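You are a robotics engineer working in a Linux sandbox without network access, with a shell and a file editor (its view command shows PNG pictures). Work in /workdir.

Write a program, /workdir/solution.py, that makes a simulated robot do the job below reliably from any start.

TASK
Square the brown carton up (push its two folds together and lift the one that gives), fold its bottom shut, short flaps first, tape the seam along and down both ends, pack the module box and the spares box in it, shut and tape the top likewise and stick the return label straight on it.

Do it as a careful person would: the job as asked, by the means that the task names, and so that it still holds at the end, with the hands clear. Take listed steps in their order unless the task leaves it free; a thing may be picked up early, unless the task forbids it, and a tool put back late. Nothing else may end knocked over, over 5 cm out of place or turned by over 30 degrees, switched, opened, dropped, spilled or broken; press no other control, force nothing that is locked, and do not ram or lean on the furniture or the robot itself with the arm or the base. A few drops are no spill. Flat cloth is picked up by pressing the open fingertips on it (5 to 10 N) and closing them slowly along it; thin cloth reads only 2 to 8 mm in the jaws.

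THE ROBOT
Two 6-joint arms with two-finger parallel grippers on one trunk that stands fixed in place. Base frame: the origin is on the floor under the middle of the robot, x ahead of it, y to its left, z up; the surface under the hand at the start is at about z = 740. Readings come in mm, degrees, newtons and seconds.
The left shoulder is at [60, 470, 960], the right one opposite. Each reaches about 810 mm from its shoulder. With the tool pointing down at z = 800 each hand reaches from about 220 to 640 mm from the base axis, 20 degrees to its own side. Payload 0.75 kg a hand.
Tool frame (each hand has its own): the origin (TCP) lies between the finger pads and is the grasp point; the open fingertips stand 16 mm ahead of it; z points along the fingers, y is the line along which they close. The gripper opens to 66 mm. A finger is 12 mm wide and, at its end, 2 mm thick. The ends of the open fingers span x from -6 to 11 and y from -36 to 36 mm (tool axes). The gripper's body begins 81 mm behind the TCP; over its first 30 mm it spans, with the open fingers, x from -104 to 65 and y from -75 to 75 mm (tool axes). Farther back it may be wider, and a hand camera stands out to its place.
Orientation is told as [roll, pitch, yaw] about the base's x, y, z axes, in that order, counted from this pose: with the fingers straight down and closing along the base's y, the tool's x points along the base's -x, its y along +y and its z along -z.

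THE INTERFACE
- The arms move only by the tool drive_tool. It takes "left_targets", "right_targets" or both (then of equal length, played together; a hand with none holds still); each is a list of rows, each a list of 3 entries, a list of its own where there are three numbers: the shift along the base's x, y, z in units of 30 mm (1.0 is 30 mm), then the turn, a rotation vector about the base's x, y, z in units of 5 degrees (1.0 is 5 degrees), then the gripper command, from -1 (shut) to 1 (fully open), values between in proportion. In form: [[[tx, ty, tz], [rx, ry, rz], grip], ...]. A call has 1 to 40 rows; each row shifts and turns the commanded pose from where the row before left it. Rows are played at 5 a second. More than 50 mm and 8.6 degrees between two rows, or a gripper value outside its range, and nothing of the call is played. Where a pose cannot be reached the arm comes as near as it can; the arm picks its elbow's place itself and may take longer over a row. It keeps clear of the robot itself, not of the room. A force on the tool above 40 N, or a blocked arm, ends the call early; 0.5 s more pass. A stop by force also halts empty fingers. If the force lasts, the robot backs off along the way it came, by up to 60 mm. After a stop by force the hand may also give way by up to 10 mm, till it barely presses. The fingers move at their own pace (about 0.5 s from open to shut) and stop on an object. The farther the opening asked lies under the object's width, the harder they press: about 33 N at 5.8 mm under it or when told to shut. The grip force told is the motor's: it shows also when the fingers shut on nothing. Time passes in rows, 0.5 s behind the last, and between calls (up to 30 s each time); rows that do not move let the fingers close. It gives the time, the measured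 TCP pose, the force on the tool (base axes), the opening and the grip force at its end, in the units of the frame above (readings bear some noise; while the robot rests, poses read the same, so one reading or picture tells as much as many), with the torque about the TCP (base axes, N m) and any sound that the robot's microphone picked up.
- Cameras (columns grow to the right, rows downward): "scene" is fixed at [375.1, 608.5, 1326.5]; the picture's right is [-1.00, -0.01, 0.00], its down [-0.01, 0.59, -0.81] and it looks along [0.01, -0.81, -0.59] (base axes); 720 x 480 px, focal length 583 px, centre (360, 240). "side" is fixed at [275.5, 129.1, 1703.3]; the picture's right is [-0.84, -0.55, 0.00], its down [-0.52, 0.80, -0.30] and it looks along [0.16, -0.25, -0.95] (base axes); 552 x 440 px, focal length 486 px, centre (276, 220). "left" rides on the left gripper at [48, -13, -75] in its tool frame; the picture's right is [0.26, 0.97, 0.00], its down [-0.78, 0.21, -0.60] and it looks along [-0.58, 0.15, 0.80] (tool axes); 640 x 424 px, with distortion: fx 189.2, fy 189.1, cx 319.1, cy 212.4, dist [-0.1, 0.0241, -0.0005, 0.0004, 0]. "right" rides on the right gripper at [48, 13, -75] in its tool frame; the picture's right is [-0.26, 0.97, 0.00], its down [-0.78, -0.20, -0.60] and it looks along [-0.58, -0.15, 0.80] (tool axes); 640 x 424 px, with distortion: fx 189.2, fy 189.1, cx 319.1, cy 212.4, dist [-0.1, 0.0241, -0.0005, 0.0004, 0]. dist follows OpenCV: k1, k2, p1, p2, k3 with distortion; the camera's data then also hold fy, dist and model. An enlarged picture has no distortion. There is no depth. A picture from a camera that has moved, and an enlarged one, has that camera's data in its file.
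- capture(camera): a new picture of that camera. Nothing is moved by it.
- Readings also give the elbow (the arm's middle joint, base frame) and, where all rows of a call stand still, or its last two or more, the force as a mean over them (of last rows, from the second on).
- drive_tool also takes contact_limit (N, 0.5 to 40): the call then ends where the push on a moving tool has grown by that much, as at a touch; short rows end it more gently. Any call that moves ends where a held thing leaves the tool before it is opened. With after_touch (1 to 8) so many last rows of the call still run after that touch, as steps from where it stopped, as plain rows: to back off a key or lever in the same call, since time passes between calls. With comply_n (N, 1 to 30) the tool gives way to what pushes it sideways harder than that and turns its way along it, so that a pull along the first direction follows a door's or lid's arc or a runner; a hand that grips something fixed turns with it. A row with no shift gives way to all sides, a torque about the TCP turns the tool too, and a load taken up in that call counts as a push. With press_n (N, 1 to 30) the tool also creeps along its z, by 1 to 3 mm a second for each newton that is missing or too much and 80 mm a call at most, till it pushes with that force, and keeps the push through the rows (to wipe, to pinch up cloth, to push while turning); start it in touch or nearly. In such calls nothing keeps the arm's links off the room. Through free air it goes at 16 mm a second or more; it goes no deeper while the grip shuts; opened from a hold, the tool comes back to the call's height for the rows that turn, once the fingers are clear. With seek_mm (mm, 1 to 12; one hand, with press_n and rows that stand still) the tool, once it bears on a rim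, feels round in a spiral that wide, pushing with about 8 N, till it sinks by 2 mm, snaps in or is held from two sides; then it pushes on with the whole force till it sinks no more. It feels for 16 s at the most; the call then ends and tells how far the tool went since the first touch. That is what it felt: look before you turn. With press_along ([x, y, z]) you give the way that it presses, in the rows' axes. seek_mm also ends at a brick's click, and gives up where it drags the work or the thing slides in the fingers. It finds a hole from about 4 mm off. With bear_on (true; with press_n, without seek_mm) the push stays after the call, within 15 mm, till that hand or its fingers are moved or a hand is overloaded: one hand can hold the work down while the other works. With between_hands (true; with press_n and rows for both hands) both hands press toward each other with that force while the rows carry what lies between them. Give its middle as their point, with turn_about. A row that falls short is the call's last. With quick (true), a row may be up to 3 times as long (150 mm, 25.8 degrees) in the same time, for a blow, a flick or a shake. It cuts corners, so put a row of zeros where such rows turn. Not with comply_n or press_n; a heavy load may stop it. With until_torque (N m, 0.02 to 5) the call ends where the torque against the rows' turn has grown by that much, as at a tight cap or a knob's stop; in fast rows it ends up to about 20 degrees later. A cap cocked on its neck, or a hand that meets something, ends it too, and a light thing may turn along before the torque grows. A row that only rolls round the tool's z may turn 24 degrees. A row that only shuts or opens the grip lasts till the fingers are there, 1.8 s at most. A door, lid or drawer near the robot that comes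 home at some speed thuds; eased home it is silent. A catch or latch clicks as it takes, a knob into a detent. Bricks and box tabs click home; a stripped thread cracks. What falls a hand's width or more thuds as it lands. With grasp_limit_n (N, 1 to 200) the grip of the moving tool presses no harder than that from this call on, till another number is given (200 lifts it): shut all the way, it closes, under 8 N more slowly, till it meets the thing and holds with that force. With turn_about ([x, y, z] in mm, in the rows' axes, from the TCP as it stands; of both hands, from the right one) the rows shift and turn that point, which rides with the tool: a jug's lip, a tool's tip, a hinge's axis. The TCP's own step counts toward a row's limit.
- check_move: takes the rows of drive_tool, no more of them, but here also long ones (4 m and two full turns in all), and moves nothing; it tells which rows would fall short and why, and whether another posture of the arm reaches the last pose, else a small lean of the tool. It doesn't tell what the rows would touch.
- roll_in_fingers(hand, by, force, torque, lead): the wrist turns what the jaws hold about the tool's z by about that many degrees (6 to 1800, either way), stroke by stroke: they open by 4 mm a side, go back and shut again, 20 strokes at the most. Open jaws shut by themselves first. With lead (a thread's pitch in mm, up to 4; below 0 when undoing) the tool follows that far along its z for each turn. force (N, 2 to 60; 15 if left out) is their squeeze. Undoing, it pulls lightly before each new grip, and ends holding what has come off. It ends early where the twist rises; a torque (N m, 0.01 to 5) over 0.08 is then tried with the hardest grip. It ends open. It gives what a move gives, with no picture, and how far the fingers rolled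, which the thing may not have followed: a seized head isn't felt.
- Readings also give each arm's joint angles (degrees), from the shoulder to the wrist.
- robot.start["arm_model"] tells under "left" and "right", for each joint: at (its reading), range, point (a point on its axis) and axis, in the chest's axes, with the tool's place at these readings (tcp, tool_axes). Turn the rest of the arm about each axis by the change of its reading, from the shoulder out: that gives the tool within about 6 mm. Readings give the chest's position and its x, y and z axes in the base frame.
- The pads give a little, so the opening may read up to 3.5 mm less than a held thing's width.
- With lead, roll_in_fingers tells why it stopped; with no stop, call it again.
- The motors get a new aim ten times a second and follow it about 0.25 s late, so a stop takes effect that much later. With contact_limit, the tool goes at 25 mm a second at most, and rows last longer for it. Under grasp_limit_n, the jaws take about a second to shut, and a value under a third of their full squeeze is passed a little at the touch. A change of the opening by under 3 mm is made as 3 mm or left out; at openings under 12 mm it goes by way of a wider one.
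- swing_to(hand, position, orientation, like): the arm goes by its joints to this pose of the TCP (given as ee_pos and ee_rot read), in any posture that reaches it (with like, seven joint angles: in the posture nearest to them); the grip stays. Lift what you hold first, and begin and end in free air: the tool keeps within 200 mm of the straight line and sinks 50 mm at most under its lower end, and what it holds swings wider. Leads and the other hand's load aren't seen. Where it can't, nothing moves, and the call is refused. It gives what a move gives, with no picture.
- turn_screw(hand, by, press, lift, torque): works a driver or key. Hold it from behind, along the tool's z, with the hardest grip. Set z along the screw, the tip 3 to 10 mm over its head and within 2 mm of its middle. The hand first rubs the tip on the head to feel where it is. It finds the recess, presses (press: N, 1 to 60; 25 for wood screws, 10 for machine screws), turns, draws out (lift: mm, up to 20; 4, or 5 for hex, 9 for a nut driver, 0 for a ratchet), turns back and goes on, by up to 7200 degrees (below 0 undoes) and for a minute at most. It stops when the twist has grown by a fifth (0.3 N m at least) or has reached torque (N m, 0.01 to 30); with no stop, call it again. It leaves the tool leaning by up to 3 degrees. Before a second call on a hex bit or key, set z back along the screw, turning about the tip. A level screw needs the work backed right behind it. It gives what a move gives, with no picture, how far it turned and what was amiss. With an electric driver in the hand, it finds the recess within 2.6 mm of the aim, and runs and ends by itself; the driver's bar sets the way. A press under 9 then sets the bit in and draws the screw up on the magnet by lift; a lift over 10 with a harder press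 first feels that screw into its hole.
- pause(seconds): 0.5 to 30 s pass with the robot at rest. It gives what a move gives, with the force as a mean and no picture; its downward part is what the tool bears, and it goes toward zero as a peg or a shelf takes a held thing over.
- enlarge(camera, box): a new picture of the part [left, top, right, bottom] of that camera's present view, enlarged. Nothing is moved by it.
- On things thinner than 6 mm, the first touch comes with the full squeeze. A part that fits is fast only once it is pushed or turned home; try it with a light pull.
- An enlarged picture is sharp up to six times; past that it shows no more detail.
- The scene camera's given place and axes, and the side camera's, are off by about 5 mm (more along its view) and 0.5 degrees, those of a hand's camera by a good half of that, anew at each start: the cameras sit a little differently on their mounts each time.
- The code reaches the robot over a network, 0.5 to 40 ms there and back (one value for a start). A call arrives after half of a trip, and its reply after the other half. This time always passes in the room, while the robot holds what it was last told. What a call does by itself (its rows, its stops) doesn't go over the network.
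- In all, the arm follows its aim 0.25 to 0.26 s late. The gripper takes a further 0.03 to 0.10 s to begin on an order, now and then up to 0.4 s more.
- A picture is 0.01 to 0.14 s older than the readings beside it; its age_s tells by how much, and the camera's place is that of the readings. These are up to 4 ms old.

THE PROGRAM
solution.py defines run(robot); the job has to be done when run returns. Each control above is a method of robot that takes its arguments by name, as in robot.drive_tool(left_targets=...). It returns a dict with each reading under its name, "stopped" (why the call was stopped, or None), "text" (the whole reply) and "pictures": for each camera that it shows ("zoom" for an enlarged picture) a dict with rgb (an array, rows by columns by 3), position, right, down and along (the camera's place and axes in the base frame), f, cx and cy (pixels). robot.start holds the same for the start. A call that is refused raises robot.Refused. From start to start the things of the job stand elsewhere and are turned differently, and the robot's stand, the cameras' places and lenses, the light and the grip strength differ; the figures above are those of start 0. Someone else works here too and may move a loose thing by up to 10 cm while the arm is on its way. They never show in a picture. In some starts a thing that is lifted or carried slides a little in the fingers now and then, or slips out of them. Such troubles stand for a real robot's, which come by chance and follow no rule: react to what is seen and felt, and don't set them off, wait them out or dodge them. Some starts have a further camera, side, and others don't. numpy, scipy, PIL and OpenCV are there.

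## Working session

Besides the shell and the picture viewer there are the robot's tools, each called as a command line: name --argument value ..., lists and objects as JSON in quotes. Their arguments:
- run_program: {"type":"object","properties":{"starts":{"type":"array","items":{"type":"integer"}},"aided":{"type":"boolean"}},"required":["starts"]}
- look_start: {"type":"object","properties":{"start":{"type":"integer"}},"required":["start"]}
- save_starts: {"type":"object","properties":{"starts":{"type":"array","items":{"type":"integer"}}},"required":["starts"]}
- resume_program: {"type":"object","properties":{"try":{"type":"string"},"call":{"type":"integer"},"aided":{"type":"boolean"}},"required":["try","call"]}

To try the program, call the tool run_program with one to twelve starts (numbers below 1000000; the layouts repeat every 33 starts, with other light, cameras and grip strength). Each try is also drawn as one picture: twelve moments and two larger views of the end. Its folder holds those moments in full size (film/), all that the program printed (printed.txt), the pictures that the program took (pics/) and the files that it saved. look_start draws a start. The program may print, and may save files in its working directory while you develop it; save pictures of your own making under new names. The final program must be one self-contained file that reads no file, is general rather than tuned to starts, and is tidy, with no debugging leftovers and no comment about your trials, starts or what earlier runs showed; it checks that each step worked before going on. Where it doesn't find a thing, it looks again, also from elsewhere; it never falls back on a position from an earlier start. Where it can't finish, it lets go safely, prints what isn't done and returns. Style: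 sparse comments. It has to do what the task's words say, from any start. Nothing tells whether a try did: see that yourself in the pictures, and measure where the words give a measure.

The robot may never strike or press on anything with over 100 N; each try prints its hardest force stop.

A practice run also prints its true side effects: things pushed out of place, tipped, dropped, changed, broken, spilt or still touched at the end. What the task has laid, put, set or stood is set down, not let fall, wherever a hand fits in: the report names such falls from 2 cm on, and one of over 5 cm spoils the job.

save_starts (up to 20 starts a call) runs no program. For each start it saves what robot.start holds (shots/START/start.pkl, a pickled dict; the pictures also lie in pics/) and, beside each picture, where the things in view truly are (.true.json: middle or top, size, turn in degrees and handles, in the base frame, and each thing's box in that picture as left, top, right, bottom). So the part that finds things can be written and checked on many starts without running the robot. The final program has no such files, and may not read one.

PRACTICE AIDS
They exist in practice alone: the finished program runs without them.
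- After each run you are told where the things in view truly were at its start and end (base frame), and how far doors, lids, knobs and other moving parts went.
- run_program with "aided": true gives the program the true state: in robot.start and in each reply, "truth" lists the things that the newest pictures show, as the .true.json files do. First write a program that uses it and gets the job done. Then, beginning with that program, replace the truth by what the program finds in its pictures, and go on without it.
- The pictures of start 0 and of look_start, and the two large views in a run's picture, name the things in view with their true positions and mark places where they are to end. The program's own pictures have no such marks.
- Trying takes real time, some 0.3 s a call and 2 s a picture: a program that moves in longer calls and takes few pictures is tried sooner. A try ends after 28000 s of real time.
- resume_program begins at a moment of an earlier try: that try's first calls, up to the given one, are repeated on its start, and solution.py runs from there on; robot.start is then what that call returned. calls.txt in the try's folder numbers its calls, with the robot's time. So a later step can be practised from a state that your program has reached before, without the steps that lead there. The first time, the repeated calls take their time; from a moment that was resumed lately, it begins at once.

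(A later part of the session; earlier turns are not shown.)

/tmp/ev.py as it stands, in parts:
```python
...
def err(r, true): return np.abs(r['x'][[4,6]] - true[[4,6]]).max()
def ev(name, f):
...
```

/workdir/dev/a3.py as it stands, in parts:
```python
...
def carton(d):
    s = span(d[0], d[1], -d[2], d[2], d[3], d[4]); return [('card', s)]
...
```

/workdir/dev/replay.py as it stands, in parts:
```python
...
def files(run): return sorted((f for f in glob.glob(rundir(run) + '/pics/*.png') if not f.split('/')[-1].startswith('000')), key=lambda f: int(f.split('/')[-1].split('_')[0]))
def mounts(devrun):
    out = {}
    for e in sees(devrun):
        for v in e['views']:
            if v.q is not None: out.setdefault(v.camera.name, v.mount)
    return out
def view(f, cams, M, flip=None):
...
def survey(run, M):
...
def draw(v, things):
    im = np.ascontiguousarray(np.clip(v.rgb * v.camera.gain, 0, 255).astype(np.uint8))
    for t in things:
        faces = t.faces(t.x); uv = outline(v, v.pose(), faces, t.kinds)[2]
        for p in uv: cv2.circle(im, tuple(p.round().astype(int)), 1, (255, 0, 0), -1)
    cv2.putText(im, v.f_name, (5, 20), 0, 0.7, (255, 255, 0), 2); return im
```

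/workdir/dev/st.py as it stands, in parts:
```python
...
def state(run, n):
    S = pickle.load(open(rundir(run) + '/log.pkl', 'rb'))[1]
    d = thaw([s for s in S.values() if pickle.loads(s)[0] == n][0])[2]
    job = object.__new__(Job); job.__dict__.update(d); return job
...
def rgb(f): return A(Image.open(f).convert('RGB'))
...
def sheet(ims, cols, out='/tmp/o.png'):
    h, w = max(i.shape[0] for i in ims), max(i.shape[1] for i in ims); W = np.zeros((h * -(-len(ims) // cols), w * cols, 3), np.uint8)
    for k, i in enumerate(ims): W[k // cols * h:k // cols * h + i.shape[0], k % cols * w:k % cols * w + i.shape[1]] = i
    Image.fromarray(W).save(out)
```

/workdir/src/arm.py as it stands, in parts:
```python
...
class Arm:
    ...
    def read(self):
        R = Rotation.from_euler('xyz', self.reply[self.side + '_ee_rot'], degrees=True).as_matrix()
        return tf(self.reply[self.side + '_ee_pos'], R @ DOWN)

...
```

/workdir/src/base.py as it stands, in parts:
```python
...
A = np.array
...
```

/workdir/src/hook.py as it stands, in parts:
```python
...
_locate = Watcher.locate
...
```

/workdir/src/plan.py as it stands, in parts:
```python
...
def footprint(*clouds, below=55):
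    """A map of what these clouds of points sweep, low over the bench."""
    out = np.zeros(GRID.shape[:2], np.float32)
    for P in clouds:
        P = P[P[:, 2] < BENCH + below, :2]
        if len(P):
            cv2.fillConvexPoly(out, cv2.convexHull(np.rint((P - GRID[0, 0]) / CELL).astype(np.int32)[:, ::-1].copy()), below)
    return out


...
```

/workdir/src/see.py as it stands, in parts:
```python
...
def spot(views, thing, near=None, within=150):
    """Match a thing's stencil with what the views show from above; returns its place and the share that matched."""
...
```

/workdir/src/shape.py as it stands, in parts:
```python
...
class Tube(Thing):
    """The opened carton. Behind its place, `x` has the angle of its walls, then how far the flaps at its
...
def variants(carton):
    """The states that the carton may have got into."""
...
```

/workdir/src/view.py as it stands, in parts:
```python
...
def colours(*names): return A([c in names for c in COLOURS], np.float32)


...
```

```bash
cd /workdir; sed -i '/^for names in/,$d' /tmp/ev.py; cat >> /tmp/ev.py <<'P'
c = colours('card', 'tape')
for names in (('bench', 'white', 'pale'), ('bench', 'white', 'pale', 'grey')):
    m = colours(*names)
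    for k in (8, 16, 32):
        def f(r):
            cnt = r['counts']; w = (cnt @ m).sum() / max((cnt @ (m + c)).sum(), 1); return r['score'] * np.exp(-k * w)
        b = ev(f'{names} sum {k}', f)
    print(b[:8])
    for k in (4, 8, 16, 32):
        def f(r):
            p = r['pts'].astype(float).reshape(3, 12, 6, 5, 10)[:, :, 2:4]; w = (p @ m).sum() / max((p @ (m + c)).sum(), 1); return r['score'] * np.exp(-k * w)
        b = ev(f'{names} pts {k}', f)
    print(b[:8])
    for k in (4, 8, 16):
        def f(r):
            p = r['pts'].astype(float); w = (p @ m).mean(); return r['score'] * np.exp(-k * w)
        b = ev(f'{names} allpts {k}', f)
    for lam in (1, 2, 4):
      for p in (1, 2, 4):
        def f(r):
            cnt = r['counts']; return r['score'] * max((cnt @ (c - lam * m)).sum(), 1)**p
        b = ev(f'{names} sil {lam} {p}', f)
m = colours('bench', 'white', 'pale', 'grey')
W = [[(r['counts'] @ m).sum() / max((r['counts'] @ (m + c)).sum(), 1) for r in rows if err(r, true) <= 12] for _, _, true, rows in R]
print(np.percentile([min(w) for w in W if w], [10, 50, 90, 99, 100]).round(3).tolist())
P
python3 /tmp/ev.py | sed 's/np.int64//g; s/np.float64//g; s/np.float32//g'
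```

```text
257 ['card', 'bench', 'green', 'tape', 'pink', 'blue', 'pale', 'grey', 'dark', 'white']
now 229 q>.91: 57 q>1: 3 q>1.1: 0 pct [0.85, 0.94, 1.01]
[('11518', 749, ((90), (90)), ((71), (60)), 1.01), ('133114', 341, ((90), (90)), ((56), (56)), 1.07), ('142160', 714, ((90), (89)), ((76), (58)), 1.03)]
('bench', 'white', 'pale') sum 8 229 q>.91: 13 q>1: 1 q>1.1: 0 pct [0.77, 0.89, 0.96]
('bench', 'white', 'pale') sum 16 229 q>.91: 4 q>1: 0 q>1.1: 0 pct [0.7, 0.85, 0.93]
('bench', 'white', 'pale') sum 32 229 q>.91: 1 q>1: 0 q>1.1: 0 pct [0.58, 0.81, 0.87]
[]
('bench', 'white', 'pale') pts 4 229 q>.91: 12 q>1: 0 q>1.1: 0 pct [0.78, 0.89, 0.95]
('bench', 'white', 'pale') pts 8 229 q>.91: 6 q>1: 0 q>1.1: 0 pct [0.72, 0.87, 0.93]
('bench', 'white', 'pale') pts 16 229 q>.91: 8 q>1: 1 q>1.1: 0 pct [0.62, 0.87, 0.94]
('bench', 'white', 'pale') pts 32 229 q>.91: 15 q>1: 4 q>1.1: 1 pct [0.5, 0.88, 1.02]
[('10913', 220, ((52), (49)), ((94), (90)), (1.01)), ('0991', 210, ((1), (1)), ((7), (75)), (1.38)), ('13144', 656, ((52), (52)), ((94), (89)), (1.06)), ('13144', 758, ((52), (52)), ((94), (89)), (1.02))]
('bench', 'white', 'pale') allpts 4 229 q>.91: 6 q>1: 0 q>1.1: 0 pct [0.77, 0.88, 0.92]
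('bench', 'white', 'pale') allpts 8 229 q>.91: 10 q>1: 0 q>1.1: 0 pct [0.69, 0.86, 0.93]
('bench', 'white', 'pale') allpts 16 229 q>.91: 18 q>1: 13 q>1.1: 0 pct [0.59, 0.89, 1.06]
('bench', 'white', 'pale') sil 1 1 229 q>.91: 44 q>1: 4 q>1.1: 0 pct [0.83, 0.93, 1.01]
('bench', 'white', 'pale') sil 1 2 229 q>.91: 37 q>1: 4 q>1.1: 0 pct [0.8, 0.93, 1.01]
('bench', 'white', 'pale') sil 1 4 229 q>.91: 34 q>1: 3 q>1.1: 0 pct [0.78, 0.93, 1.02]
('bench', 'white', 'pale') sil 2 1 229 q>.91: 36 q>1: 4 q>1.1: 0 pct [0.8, 0.93, 1.01]
('bench', 'white', 'pale') sil 2 2 229 q>.91: 28 q>1: 3 q>1.1: 0 pct [0.78, 0.93, 1.0]
('bench', 'white', 'pale') sil 2 4 229 q>.91: 23 q>1: 3 q>1.1: 0 pct [0.73, 0.91, 1.0]
('bench', 'white', 'pale') sil 4 1 229 q>.91: 26 q>1: 2 q>1.1: 0 pct [0.78, 0.92, 0.99]
('bench', 'white', 'pale') sil 4 2 229 q>.91: 18 q>1: 2 q>1.1: 0 pct [0.74, 0.89, 0.98]
('bench', 'white', 'pale') sil 4 4 229 q>.91: 6 q>1: 1 q>1.1: 0 pct [0.68, 0.86, 0.94]
('bench', 'white', 'pale', 'grey') sum 8 229 q>.91: 10 q>1: 0 q>1.1: 0 pct [0.76, 0.88, 0.95]
('bench', 'white', 'pale', 'grey') sum 16 229 q>.91: 2 q>1: 0 q>1.1: 0 pct [0.68, 0.85, 0.9]
('bench', 'white', 'pale', 'grey') sum 32 229 q>.91: 0 q>1: 0 q>1.1: 0 pct [0.56, 0.8, 0.88]
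[]
('bench', 'white', 'pale', 'grey') pts 4 229 q>.91: 11 q>1: 0 q>1.1: 0 pct [0.77, 0.88, 0.94]
('bench', 'white', 'pale', 'grey') pts 8 229 q>.91: 5 q>1: 0 q>1.1: 0 pct [0.71, 0.87, 0.92]
('bench', 'white', 'pale', 'grey') pts 16 229 q>.91: 11 q>1: 1 q>1.1: 0 pct [0.6, 0.88, 0.95]
('bench', 'white', 'pale', 'grey') pts 32 229 q>.91: 21 q>1: 13 q>1.1: 1 pct [0.44, 0.89, 1.09]
[('1011', 193, ((0), (11)), ((60), (13)), (1.03)), ('10913', 220, ((52), (49)), ((94), (90)), (1.08)), ('10913', 318, ((52), (52)), ((94), (90)), (1.03)), ('13144', 707, ((52), (52)), ((94), (89)), (1.05)), ('13144', 809, ((52), (52)), ((94), (89)), (1.08)), ('13144', 912, ((52), (52)), ((93), (89)), (1.1)), ('0991', 210, ((1), (1)), ((7), (75)), (1.4)), ('1011', 267, ((0), (20)), ((62), (20)), (1.0))]
('bench', 'white', 'pale', 'grey') allpts 4 229 q>.91: 8 q>1: 0 q>1.1: 0 pct [0.77, 0.88, 0.92]
('bench', 'white', 'pale', 'grey') allpts 8 229 q>.91: 20 q>1: 3 q>1.1: 0 pct [0.69, 0.87, 1.0]
('bench', 'white', 'pale', 'grey') allpts 16 229 q>.91: 30 q>1: 18 q>1.1: 14 pct [0.58, 0.93, 1.23]
('bench', 'white', 'pale', 'grey') sil 1 1 229 q>.91: 42 q>1: 4 q>1.1: 0 pct [0.82, 0.93, 1.01]
('bench', 'white', 'pale', 'grey') sil 1 2 229 q>.91: 36 q>1: 4 q>1.1: 0 pct [0.8, 0.93, 1.01]
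('bench', 'white', 'pale', 'grey') sil 1 4 229 q>.91: 33 q>1: 3 q>1.1: 0 pct [0.77, 0.93, 1.01]
('bench', 'white', 'pale', 'grey') sil 2 1 229 q>.91: 32 q>1: 3 q>1.1: 0 pct [0.79, 0.92, 1.0]
('bench', 'white', 'pale', 'grey') sil 2 2 229 q>.91: 27 q>1: 2 q>1.1: 0 pct [0.77, 0.92, 0.99]
('bench', 'white', 'pale', 'grey') sil 2 4 229 q>.91: 20 q>1: 2 q>1.1: 0 pct [0.72, 0.9, 0.98]
('bench', 'white', 'pale', 'grey') sil 4 1 229 q>.91: 25 q>1: 2 q>1.1: 0 pct [0.77, 0.91, 0.98]
('bench', 'white', 'pale', 'grey') sil 4 2 229 q>.91: 16 q>1: 1 q>1.1: 0 pct [0.73, 0.88, 0.96]
('bench', 'white', 'pale', 'grey') sil 4 4 229 q>.91: 4 q>1: 0 q>1.1: 0 pct [0.66, 0.84, 0.93]
[0.0, 0.005, 0.037, 0.307, 0.963]
```

```bash
cd /workdir; sed -i '/^for names in/,$d' /tmp/ev.py; cat >> /tmp/ev.py <<'P'
for names in (('bench', 'white', 'pale'), ('bench', 'white', 'pale', 'grey')):
    m = colours(*names)
    for k in (20, 40, 80, 160):
        def f(r):
            cnt = r['counts']; w = (cnt @ m).sum() / max((cnt @ (m + c)).sum(), 1); return r['score'] / (1 + k * w)
        b = ev(f'{names} 1/ {k}', f)
for run, n, true, rows in R:
    g = [r for r in rows if err(r, true) <= 12]
    if g:
        r = max(g, key=lambda r: r['score']); w = (r['counts'] @ m).sum() / max((r['counts'] @ (m + c)).sum(), 1)
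        if w > 0.08: print(run, n, true[[4,6]], round(w, 2), r['score'], (r['counts'] / 100).round().astype(int)[:, [0,1,6,7,8,9]].tolist())
P
python3 /tmp/ev.py | sed 's/np.int64//g; s/np.float64//g; s/np.float32//g'; cat runs/165_start269/printed.txt
```

```text
257 ['card', 'bench', 'green', 'tape', 'pink', 'blue', 'pale', 'grey', 'dark', 'white']
now 229 q>.91: 57 q>1: 3 q>1.1: 0 pct [0.85, 0.94, 1.01]
[('11518', 749, ((90), (90)), ((71), (60)), 1.01), ('133114', 341, ((90), (90)), ((56), (56)), 1.07), ('142160', 714, ((90), (89)), ((76), (58)), 1.03)]
('bench', 'white', 'pale') 1/ 20 229 q>.91: 6 q>1: 0 q>1.1: 0 pct [0.7, 0.85, 0.92]
('bench', 'white', 'pale') 1/ 40 229 q>.91: 1 q>1: 0 q>1.1: 0 pct [0.61, 0.81, 0.87]
('bench', 'white', 'pale') 1/ 80 229 q>.91: 1 q>1: 0 q>1.1: 0 pct [0.53, 0.78, 0.85]
('bench', 'white', 'pale') 1/ 160 229 q>.91: 1 q>1: 0 q>1.1: 0 pct [0.43, 0.76, 0.85]
('bench', 'white', 'pale', 'grey') 1/ 20 229 q>.91: 3 q>1: 0 q>1.1: 0 pct [0.69, 0.84, 0.91]
('bench', 'white', 'pale', 'grey') 1/ 40 229 q>.91: 1 q>1: 0 q>1.1: 0 pct [0.61, 0.81, 0.87]
('bench', 'white', 'pale', 'grey') 1/ 80 229 q>.91: 0 q>1: 0 q>1.1: 0 pct [0.52, 0.78, 0.86]
('bench', 'white', 'pale', 'grey') 1/ 160 229 q>.91: 1 q>1: 0 q>1.1: 0 pct [0.45, 0.77, 0.88]
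112_start13 263 [52. 52.] 0.38 5.984732824427481 [[92, 34, 0, 1, 48, 6], [88, 0, 8, 6, 33, 21], [38, 87, 5, 3, 25, 6]]
112_start13 384 [52. 51.] 0.96 8.37696335078534 [[17, 162, 0, 1, 8, 0], [2, 188, 0, 2, 7, 3], [0, 202, 0, 1, 16, 0]]
115_start14 207 [-0. -1.] 0.21 25.246951219512198 [[204, 6, 0, 1, 34, 0], [149, 44, 0, 4, 33, 5], [178, 81, 0, 1, 22, 0]]
115_start14 349 [-1. -1.] 0.28 82.78550724637681 [[169, 38, 0, 2, 51, 1], [169, 49, 0, 4, 21, 12], [189, 102, 0, 1, 29, 0]]
099_start3 216 [1. 3.] 0.2 8.521739130434783 [[172, 10, 7, 2, 48, 3], [149, 62, 0, 2, 29, 7], [58, 3, 0, 2, 57, 0]]
112_start13 347 [52. 51.] 0.96 8.647058823529411 [[17, 162, 0, 1, 7, 0], [2, 185, 0, 1, 6, 4], [0, 201, 0, 1, 16, 0]]
115_start14 278 [-0. -1.] 0.21 27.919881305637983 [[197, 8, 0, 1, 36, 0], [161, 39, 0, 4, 28, 6], [177, 80, 0, 1, 23, 0]]
117_start14 165 [ -1. -12.] 0.19 37.205298013245034 [[127, 56, 0, 0, 53, 0], [134, 20, 0, 2, 67, 3], [239, 31, 0, 1, 9, 0]]
Trouble with squaring the carton up: the carton is not to be seen
Trouble with squaring the carton up: the carton is not to be seen
Trouble with squaring the carton up: the carton is not to be seen
Trouble with squaring the carton up: stopped in row 2 (right hand): the force on the tool passed its limit at 40 N (the readings are from after the stop); the commanded pose is now the measured one
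```

```bash
cd /workdir; awk '{printf "%s:%s:%s ", $1,$2,substr($4,1,1)}' runs/165_start269/calls.txt | cut -c1-3600; python3 - <<'P'
import sys; sys.argv=['x']
exec(open('/workdir/dev/replay.py').read())
fs = [f for f in files('165_start269') if f.endswith('scene.png')]
print([f.split('/')[-1][:3] for f in fs])
ims=[]
for f in fs[5:25]:
    im=np.ascontiguousarray(cv2.resize(rgb(f),(450,300))); cv2.putText(im,f.split('/')[-1],(5,20),0,0.7,(255,0,0),2); ims.append(im)
sheet(ims,4)
P
```

```text
1:3.0:d 2:3.0:c 3:3.0:c 4:11.3:d 5:11.3:c 6:11.3:c 7:11.4:c 8:20.0:d 9:21.1:d 10:21.1:c 11:21.2:c 12:29.6:d 13:29.6:c 14:29.7:c 15:29.7:c 16:38.3:d 17:38.3:c 18:38.4:c 19:47.0:d 20:52.0:d 21:52.0:c 22:52.0:c 23:60.6:d 24:62.7:d 25:62.7:c 26:62.8:c 27:80.4:d 28:84.0:d 29:90.0:d 30:90.0:c 31:90.1:c 32:90.1:c 33:92.3:d 34:93.4:d 35:94.4:d 36:95.3:d 37:96.2:d 38:96.3:c 39:96.3:c 40:96.3:c 41:98.5:d 42:100.8:d 43:103.0:d 44:106.1:d 45:106.1:c 46:106.2:c 47:107.7:d 48:108.6:d 49:109.6:d 50:110.5:d 51:112.5:d 52:114.0:d 53:116.0:d 54:117.3:d 55:118.2:d 56:122.6:d 57:122.6:c 58:122.7:c 59:122.7:c 60:124.6:d 61:130.6:d 62:135.2:d 63:135.2:c 64:135.2:c 65:135.3:c 66:137.5:d 67:138.8:d 68:140.1:d 69:141.2:d 70:142.2:d 71:145.3:d 72:146.7:d 73:151.0:d 74:151.1:c 75:151.1:c 76:151.1:c 77:156.8:d 78:163.0:d 79:163.1:c 80:163.1:c 81:163.1:c 82:165.3:d 83:166.4:d 84:167.4:d 85:168.3:d 86:169.2:d 87:169.3:c 88:169.3:c 89:169.3:c 90:171.9:d 91:172.8:d 92:173.7:d 93:174.7:d 94:175.6:d 95:176.6:d 96:177.3:d 97:178.2:d 98:179.2:d 99:180.1:d 100:181.0:d 101:182.0:d 102:183.5:d 103:184.4:d 104:185.6:d 105:186.9:d 106:188.9:d 107:192.6:d 108:194.8:d 109:200.3:d 110:201.7:d 111:204.0:d 112:208.6:d 113:210.3:d 114:213.2:d 115:214.4:d 116:215.5:d 117:221.1:d 118:221.1:c 119:221.2:c 120:221.2:c 121:231.2:d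 122:231.2:c 123:231.2:c 124:239.7:d 125:239.7:c 126:239.7:c 127:239.7:c 128:248.4:d 129:249.1:d 130:249.1:c 131:249.2:c 132:257.2:d 133:257.2:c 134:257.2:c 135:257.3:c 136:265.9:d 137:266.6:d 138:266.7:c 139:266.7:c 140:275.3:d 141:277.7:d 142:277.7:c 143:277.7:c 144:286.4:d 145:288.5:d 146:288.5:c 147:288.6:c 148:317.0:d 149:318.7:d 150:327.3:d 151:328.5:d 152:328.5:c 153:328.5:c 154:328.6:c 155:338.7:d 156:338.7:c 157:338.7:c 158:347.2:d 159:347.2:c 160:347.2:c 161:347.3:c 162:355.9:d 163:356.6:d 164:356.6:c 165:356.7:c 166:364.7:d 167:364.7:c 168:364.8:c 169:364.8:c 170:373.4:d 171:374.2:d 172:374.2:c 173:374.2:c 174:382.9:d 175:385.2:d 176:385.2:c 177:385.3:c 178:393.9:d 179:396.1:d 180:396.1:c 181:396.1:c 182:426.3:d 183:428.0:d 184:436.6:d 185:437.8:d 186:437.8:c 187:437.8:c 188:437.9:c 189:447.7:d 190:447.7:c 191:447.7:c 192:456.1:d 193:456.2:c 194:456.2:c 195:456.2:c 196:464.9:d 197:465.6:d 198:465.6:c 199:465.7:c 200:473.7:d 201:473.7:c 202:473.7:c 203:473.8:c 204:482.4:d 205:483.1:d 206:483.1:c 207:483.2:c 208:491.8:d 209:494.2:d 210:494.2:c 211:494.2:c 212:502.9:d 213:505.0:d 214:505.0:c 215:505.1:c 216:533.8:d 217:535.5:d 218:544.1:d 219:545.3:d 220:545.3:c 221:545.3:c 222:545.4:c 223:556.0:d 224:556.1:c 225:556.1:c 226:564.5:d 227:564.5:c 228:564.6:c 229:564.6:c 230:573.2:d 231:574.0:d 232:574.0:c 233:574.0:c 234:582.1:d 235:582.1:c 236:582.1:c 237:582.2:c 238:590.8:d 239:591.5:d 240:591.5:c 241:591.6:c 242:600.2:d 243:602.5:d 244:602.6:c 245:602.6:c 246:611.2:d 247:613.4:d 248:613.4:c 249:613.5:c 250:640.6:d 251:648.6:d 252:648.6:c 253:648.6:c 254:648.7:c 255:651.1:d 256:652.4:d 257:653.4:d 258:655.1:d 259:656.9:d 260:663.9:d 261:663.9:c 262:663.9:c 263:664.0:c 264:670.1:d 265:676.2:d 266:676.2:c 267:676.2:c 268:676.3:c 269:678.8:d 270:680.3:d 271:681.2:d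 272:681.2:c 273:681.3:c 274:681.3:c 275:685.2:d 276:687.0:d 277:693.1:d 278:694.5:d 279:696.8:d 280:701.6:d 281:710.2:d 282:712.3:d 283:717.5:d 284:717.5:c 285:717.5:c 286:717.6:c 287:720.5:d 288:726.9:d 289:726.9:c 290:727.0:c 291:727.0:c 292:729.8:d 293:732.0:d 294:733.5:d 295:736.9:d 296:738.0:d 297:740.2:d 298:741.5:d 299:748.3:d 300:748.4:c 301:748.4:c 302:748.4:c 303:750.8:d 304:758.4:d 305:758.4:c 306:758.5:c 307:758.5:c 308:760.9:d 309:761.0:c 310:761.0:c 311:761.0:c 312:764.8:d 313:765.
['008', '018', '040', '049', '072', '079', '091', '097', '105', '140', '148', '157', '178', '186', '194', '215', '222', '230', '251', '258', '266', '285', '294', '299', '305', '318', '323', '334', '339', '343', '352', '364', '380', '395', '401', '407', '416', '453', '457', '463', '471', '484', '490', '500', '505', '516', '521', '526', '532', '552', '558', '563', '570', '583', '588', '594', '613', '619', '624', '632', '647', '651', '660', '674', '693', '708', '714', '720', '731', '767', '771', '776', '784', '792', '800', '805', '809', '849', '852']
```

View /tmp/o.png

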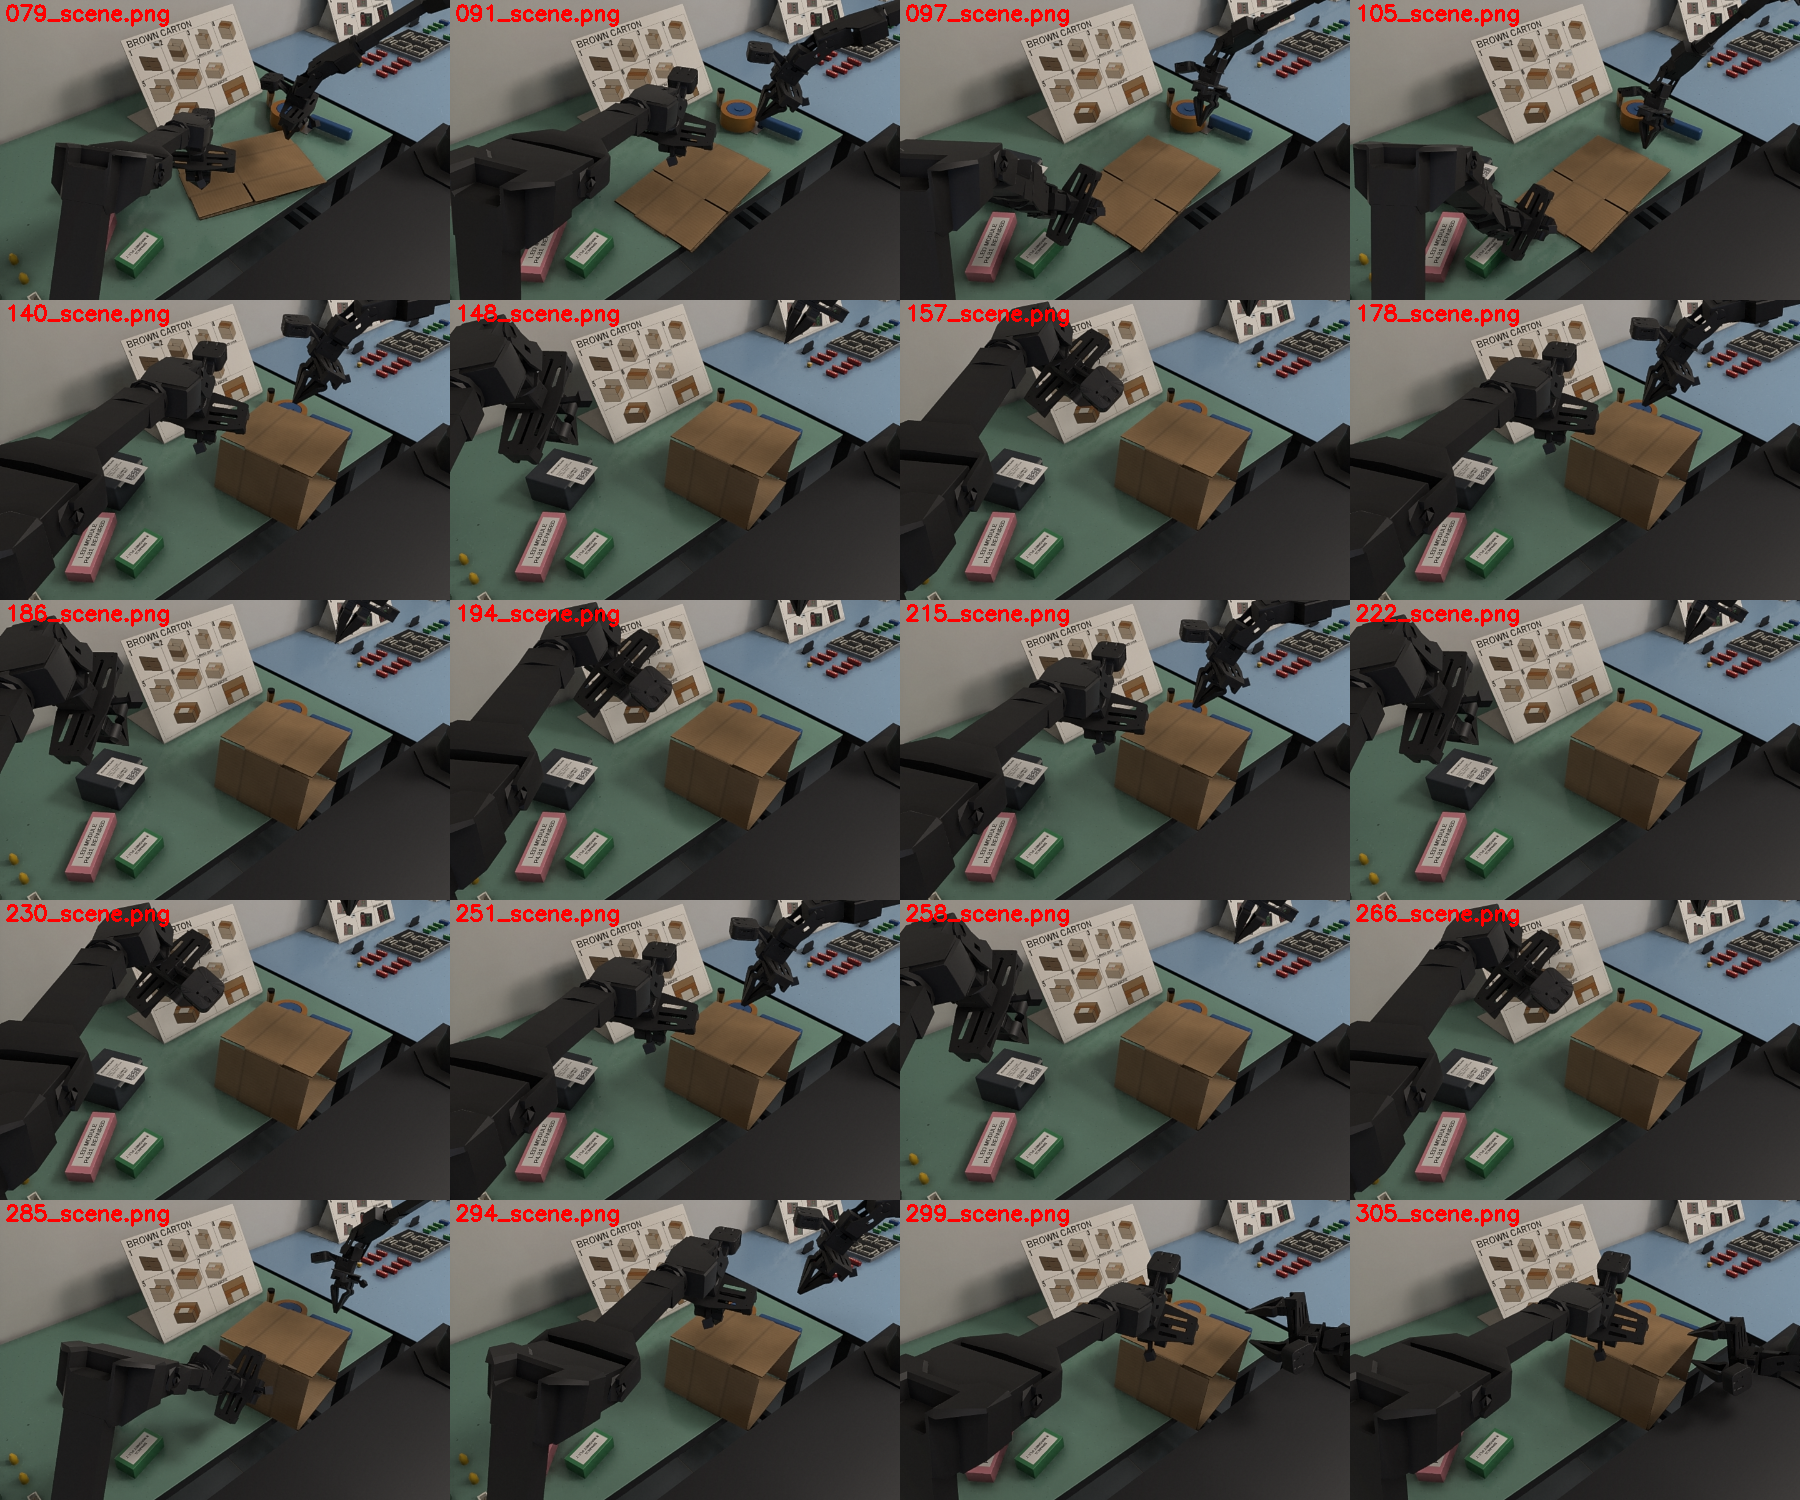

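```bash
cd /workdir; cat > /tmp/r269.py <<'P'
import sys; sys.argv=['x']
exec(open('/workdir/dev/replay.py').read())
M = mounts('166_start269')
j, cams, views = survey('165_start269', M)
d = state('166_start269', 151)
for n, c in cams.items(): print(n, (c.error - (d.scene if n=='scene' else d.arm[n].camera).error))
j.boxes[0].x = A([475,268,-68.])
fs = files('165_start269'); N = {int(f.split('/')[-1].split('_')[0]): f for f in fs}
def V3(n): return [view(N[k], cams, M) for k in (n - 2, n - 1, n)]
P
python3 - <<'P'
exec(open('/tmp/r269.py').read())
j.carton.x = A([330,-100,-88.]); vs = V3(91); _locate(j, j.carton, vs, 250); print('flat', j.carton.x, j.carton.match)
x0 = j.carton.x.copy(); vs = V3(140)
tube = Tube('lying', x0, 85); V = [tube, *variants(tube)]
for t in V:
    s = spot(vs, t, t.x, 250); _locate(j, t, vs, 250); print(t.state, t.x.round(), f'{t.match:.2f} {t.score:.0f}', s)
t = Tube('lying', x0, 85)
sheet([draw(v, [t]) for v in vs], 3)
P
grep "SEE carton" runs/166_start269/log.txt | head -8 | cut -c1-150
```

```text
[62] SEE carton flat [476 -83 -109] m0.91 s126 err [5 0 0] z740 a2 up1.00
[73] SEE carton lying [395 -41 -78 1 0 0 0 0] m0.97 s194 err [2 1 1 -1 0 0 0 0] z740 a2 up1.00 of [173, 173, 194, 25, 14, 3]
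[78] SEE carton flat [399 -41 -79] m0.85 s119 err [5 0 0] z740 a2 up1.00
[86] SEE carton flat [395 -41 -78] m0.88 s111 err [1 0 2] z740 a2 up1.00
[116] SEE carton lying [381 -31 -81 84 0 0 0 0] m0.85 s161 err [1 1 0 0 0 0 0 0] z740 a84 up1.00 of [161, 3, 9, 8, 161, 10]
[121] SEE carton lying [379 -31 -81 84 0 0 0 0] m0.86 s142 err [-1 1 0 1 0 0 0 0] z740 a84 up1.00
[128] SEE carton lying [381 -31 -81 85 0 0 0 0] m0.86 s153 err [1 1 0 1 0 0 0 0] z740 a84 up1.00
[140] SEE carton inverted [422 -171 -52 82 1 1 2 3] m0.80 s185 err [4 1 0 -1 0 1 1 3] z859 up-1.000Traceback (most recent call last):
  File "<stdin>", line 1, in <module>
  File "<string>", line 5, in <module>
  File "<string>", line 8, in state
IndexError: list index out of range
```

View /tmp/o.png

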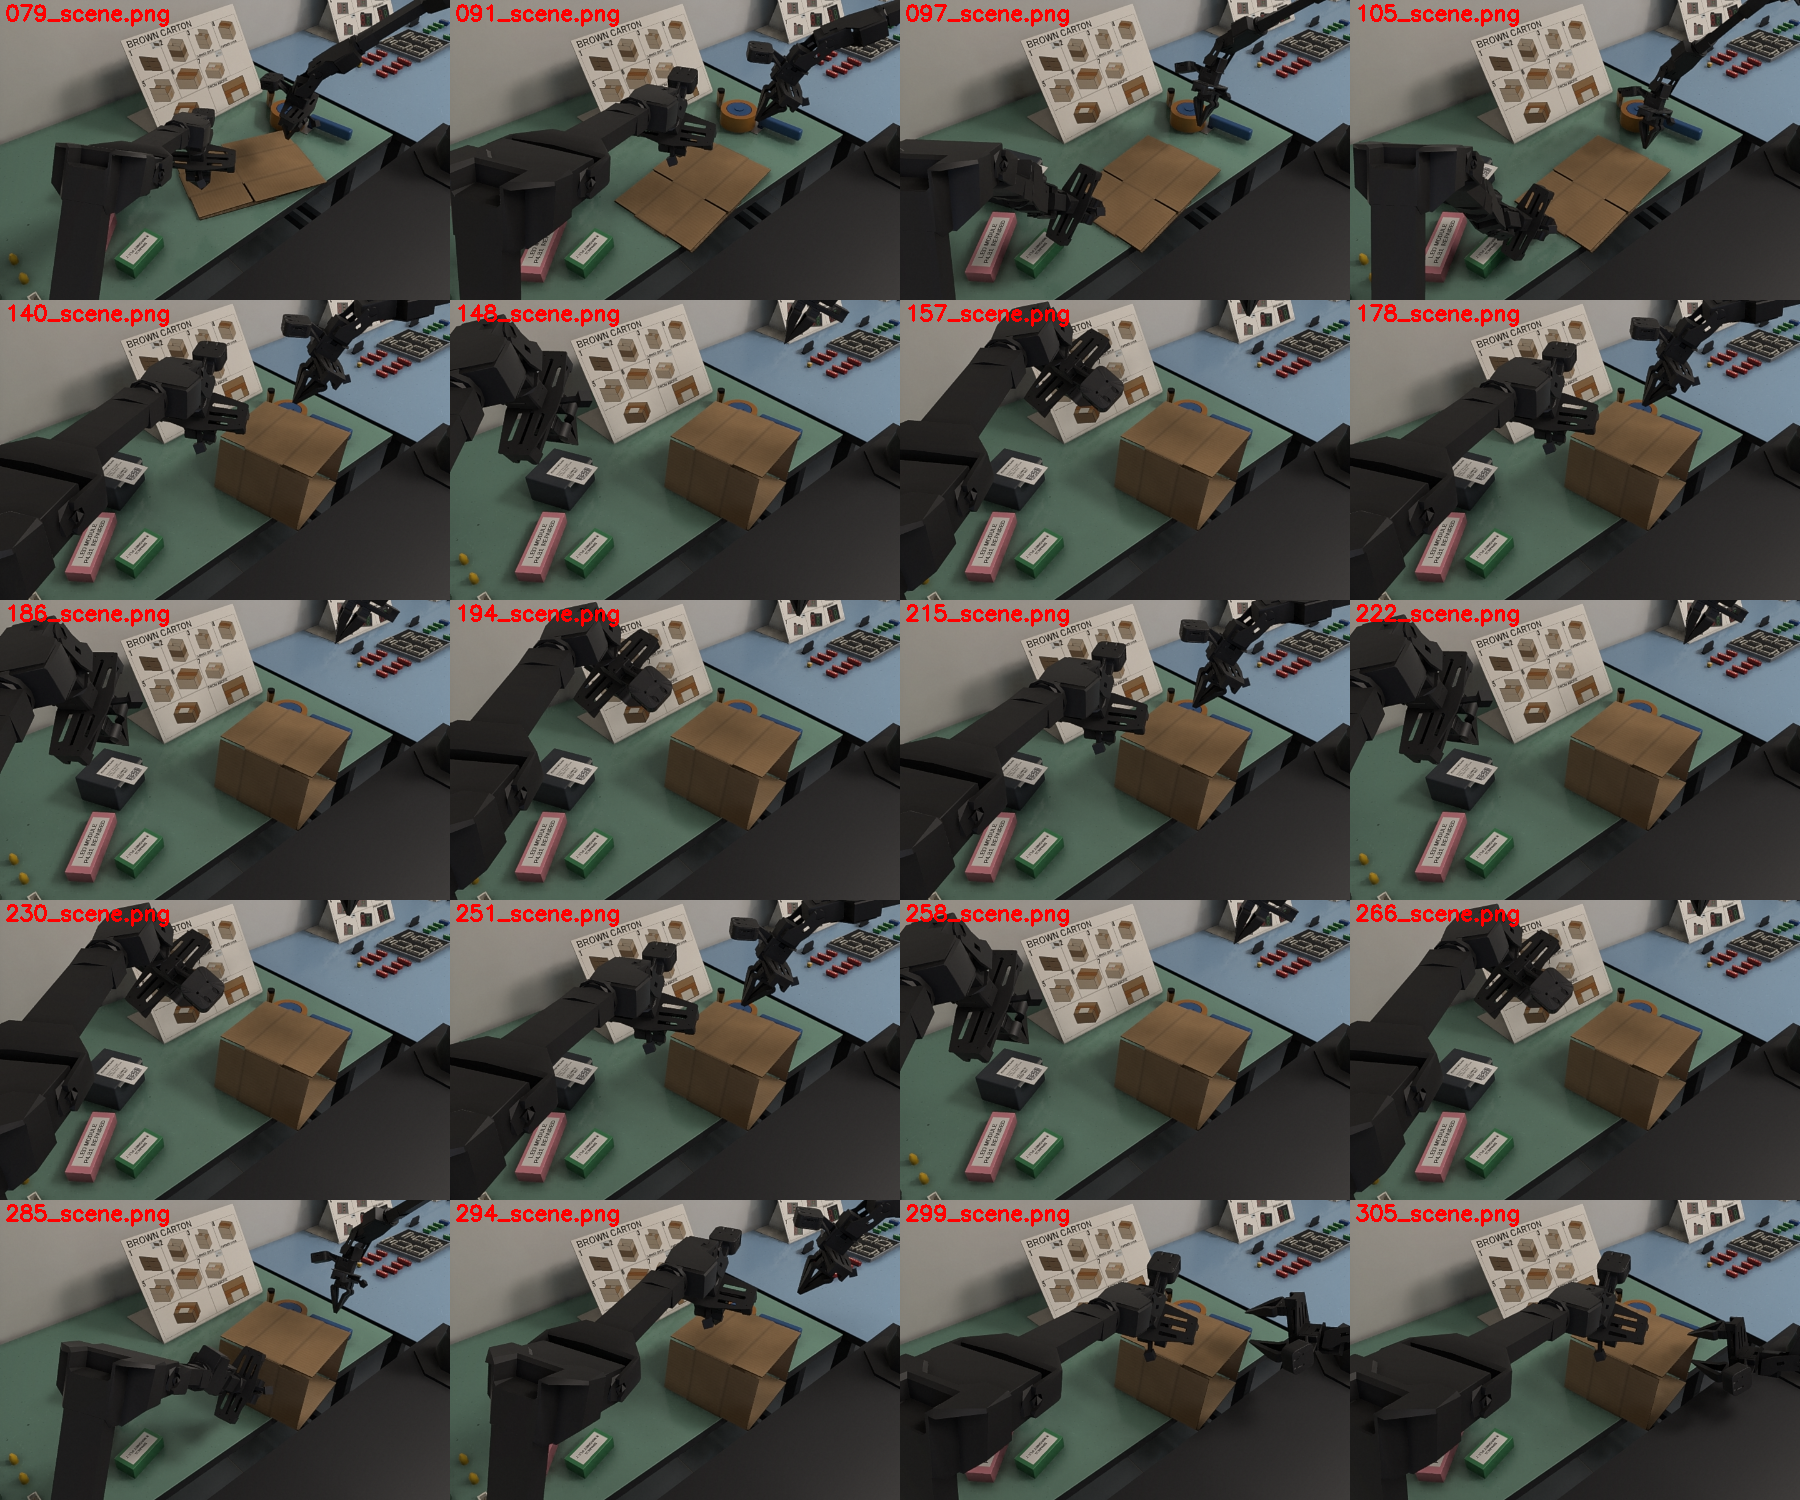

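```bash
cd /workdir; sed -i "s/'166_start269', 151/'166_start269', 140/" /tmp/r269.py; python3 - <<'P'
exec(open('/tmp/r269.py').read())
j.carton.x = A([395,-41,-78.]); vs = V3(91); _locate(j, j.carton, vs, 250); print('flat', j.carton.x, j.carton.match)
x0 = j.carton.x.copy(); vs = V3(140)
tube = Tube('lying', x0, 85); V = [tube, *variants(tube)]
for t in V:
    s = spot(vs, t, t.x, 250); _locate(j, t, vs, 250); print(t.state, t.x.round(), f'{t.match:.2f} {t.score:.0f}', s)
t = Tube('lying', x0, 85)
sheet([draw(v, [t]) for v in vs], 3)
P
```

```text
left [-0.   0.   0.  -0.   0.  -0.  -0.3 -0.   0.2 -0.   0.   0.  -0.2 -0.1 -0.1 -0.   0.   0. ]
right [-0.   0.1 -0.1  0.   0.  -0.  -0.2  0.3  0.  -0.  -0.  -0.   0.1 -0.  -0.1 -0.   0.  -0. ]
scene [ 0.   0.   0.   0.   0.   0.   0.   0.   0.   0.   0.   0.   0.1  0.  -0.6 -0.  -0.  -0. ]
flat [396.2 -41.  -78.2] 0.916256157635468
lying [396. -41. -78.  85.   0.   0.   0.   0.] 0.17 8 (array([ 500., -100.,  -75.]), np.float32(0.6179884))
flat [396. -41. -78.] 0.17 6 (array([530. , -90. , -82.5]), np.float32(0.6098702))
lying [396. -41. -78.  20.   0.   0.   0.   0.] 0.18 8 (array([ 500., -100.,  -75.]), np.float32(0.6179884))
lying [396. -41. -78.  50.   0.   0.   0.   0.] 0.10 3 (array([ 500., -100.,  -75.]), np.float32(0.6179884))
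lying [396. -41. -78.  85.   0.   0.   0.   0.] 0.17 8 (array([ 500., -100.,  -75.]), np.float32(0.6179884))
inverted [396. -41. -78.  85.   0.   0.   0.   0.] 0.04 0 (array([ 520. ,  -80. , -157.5]), np.float32(0.6043202))
```

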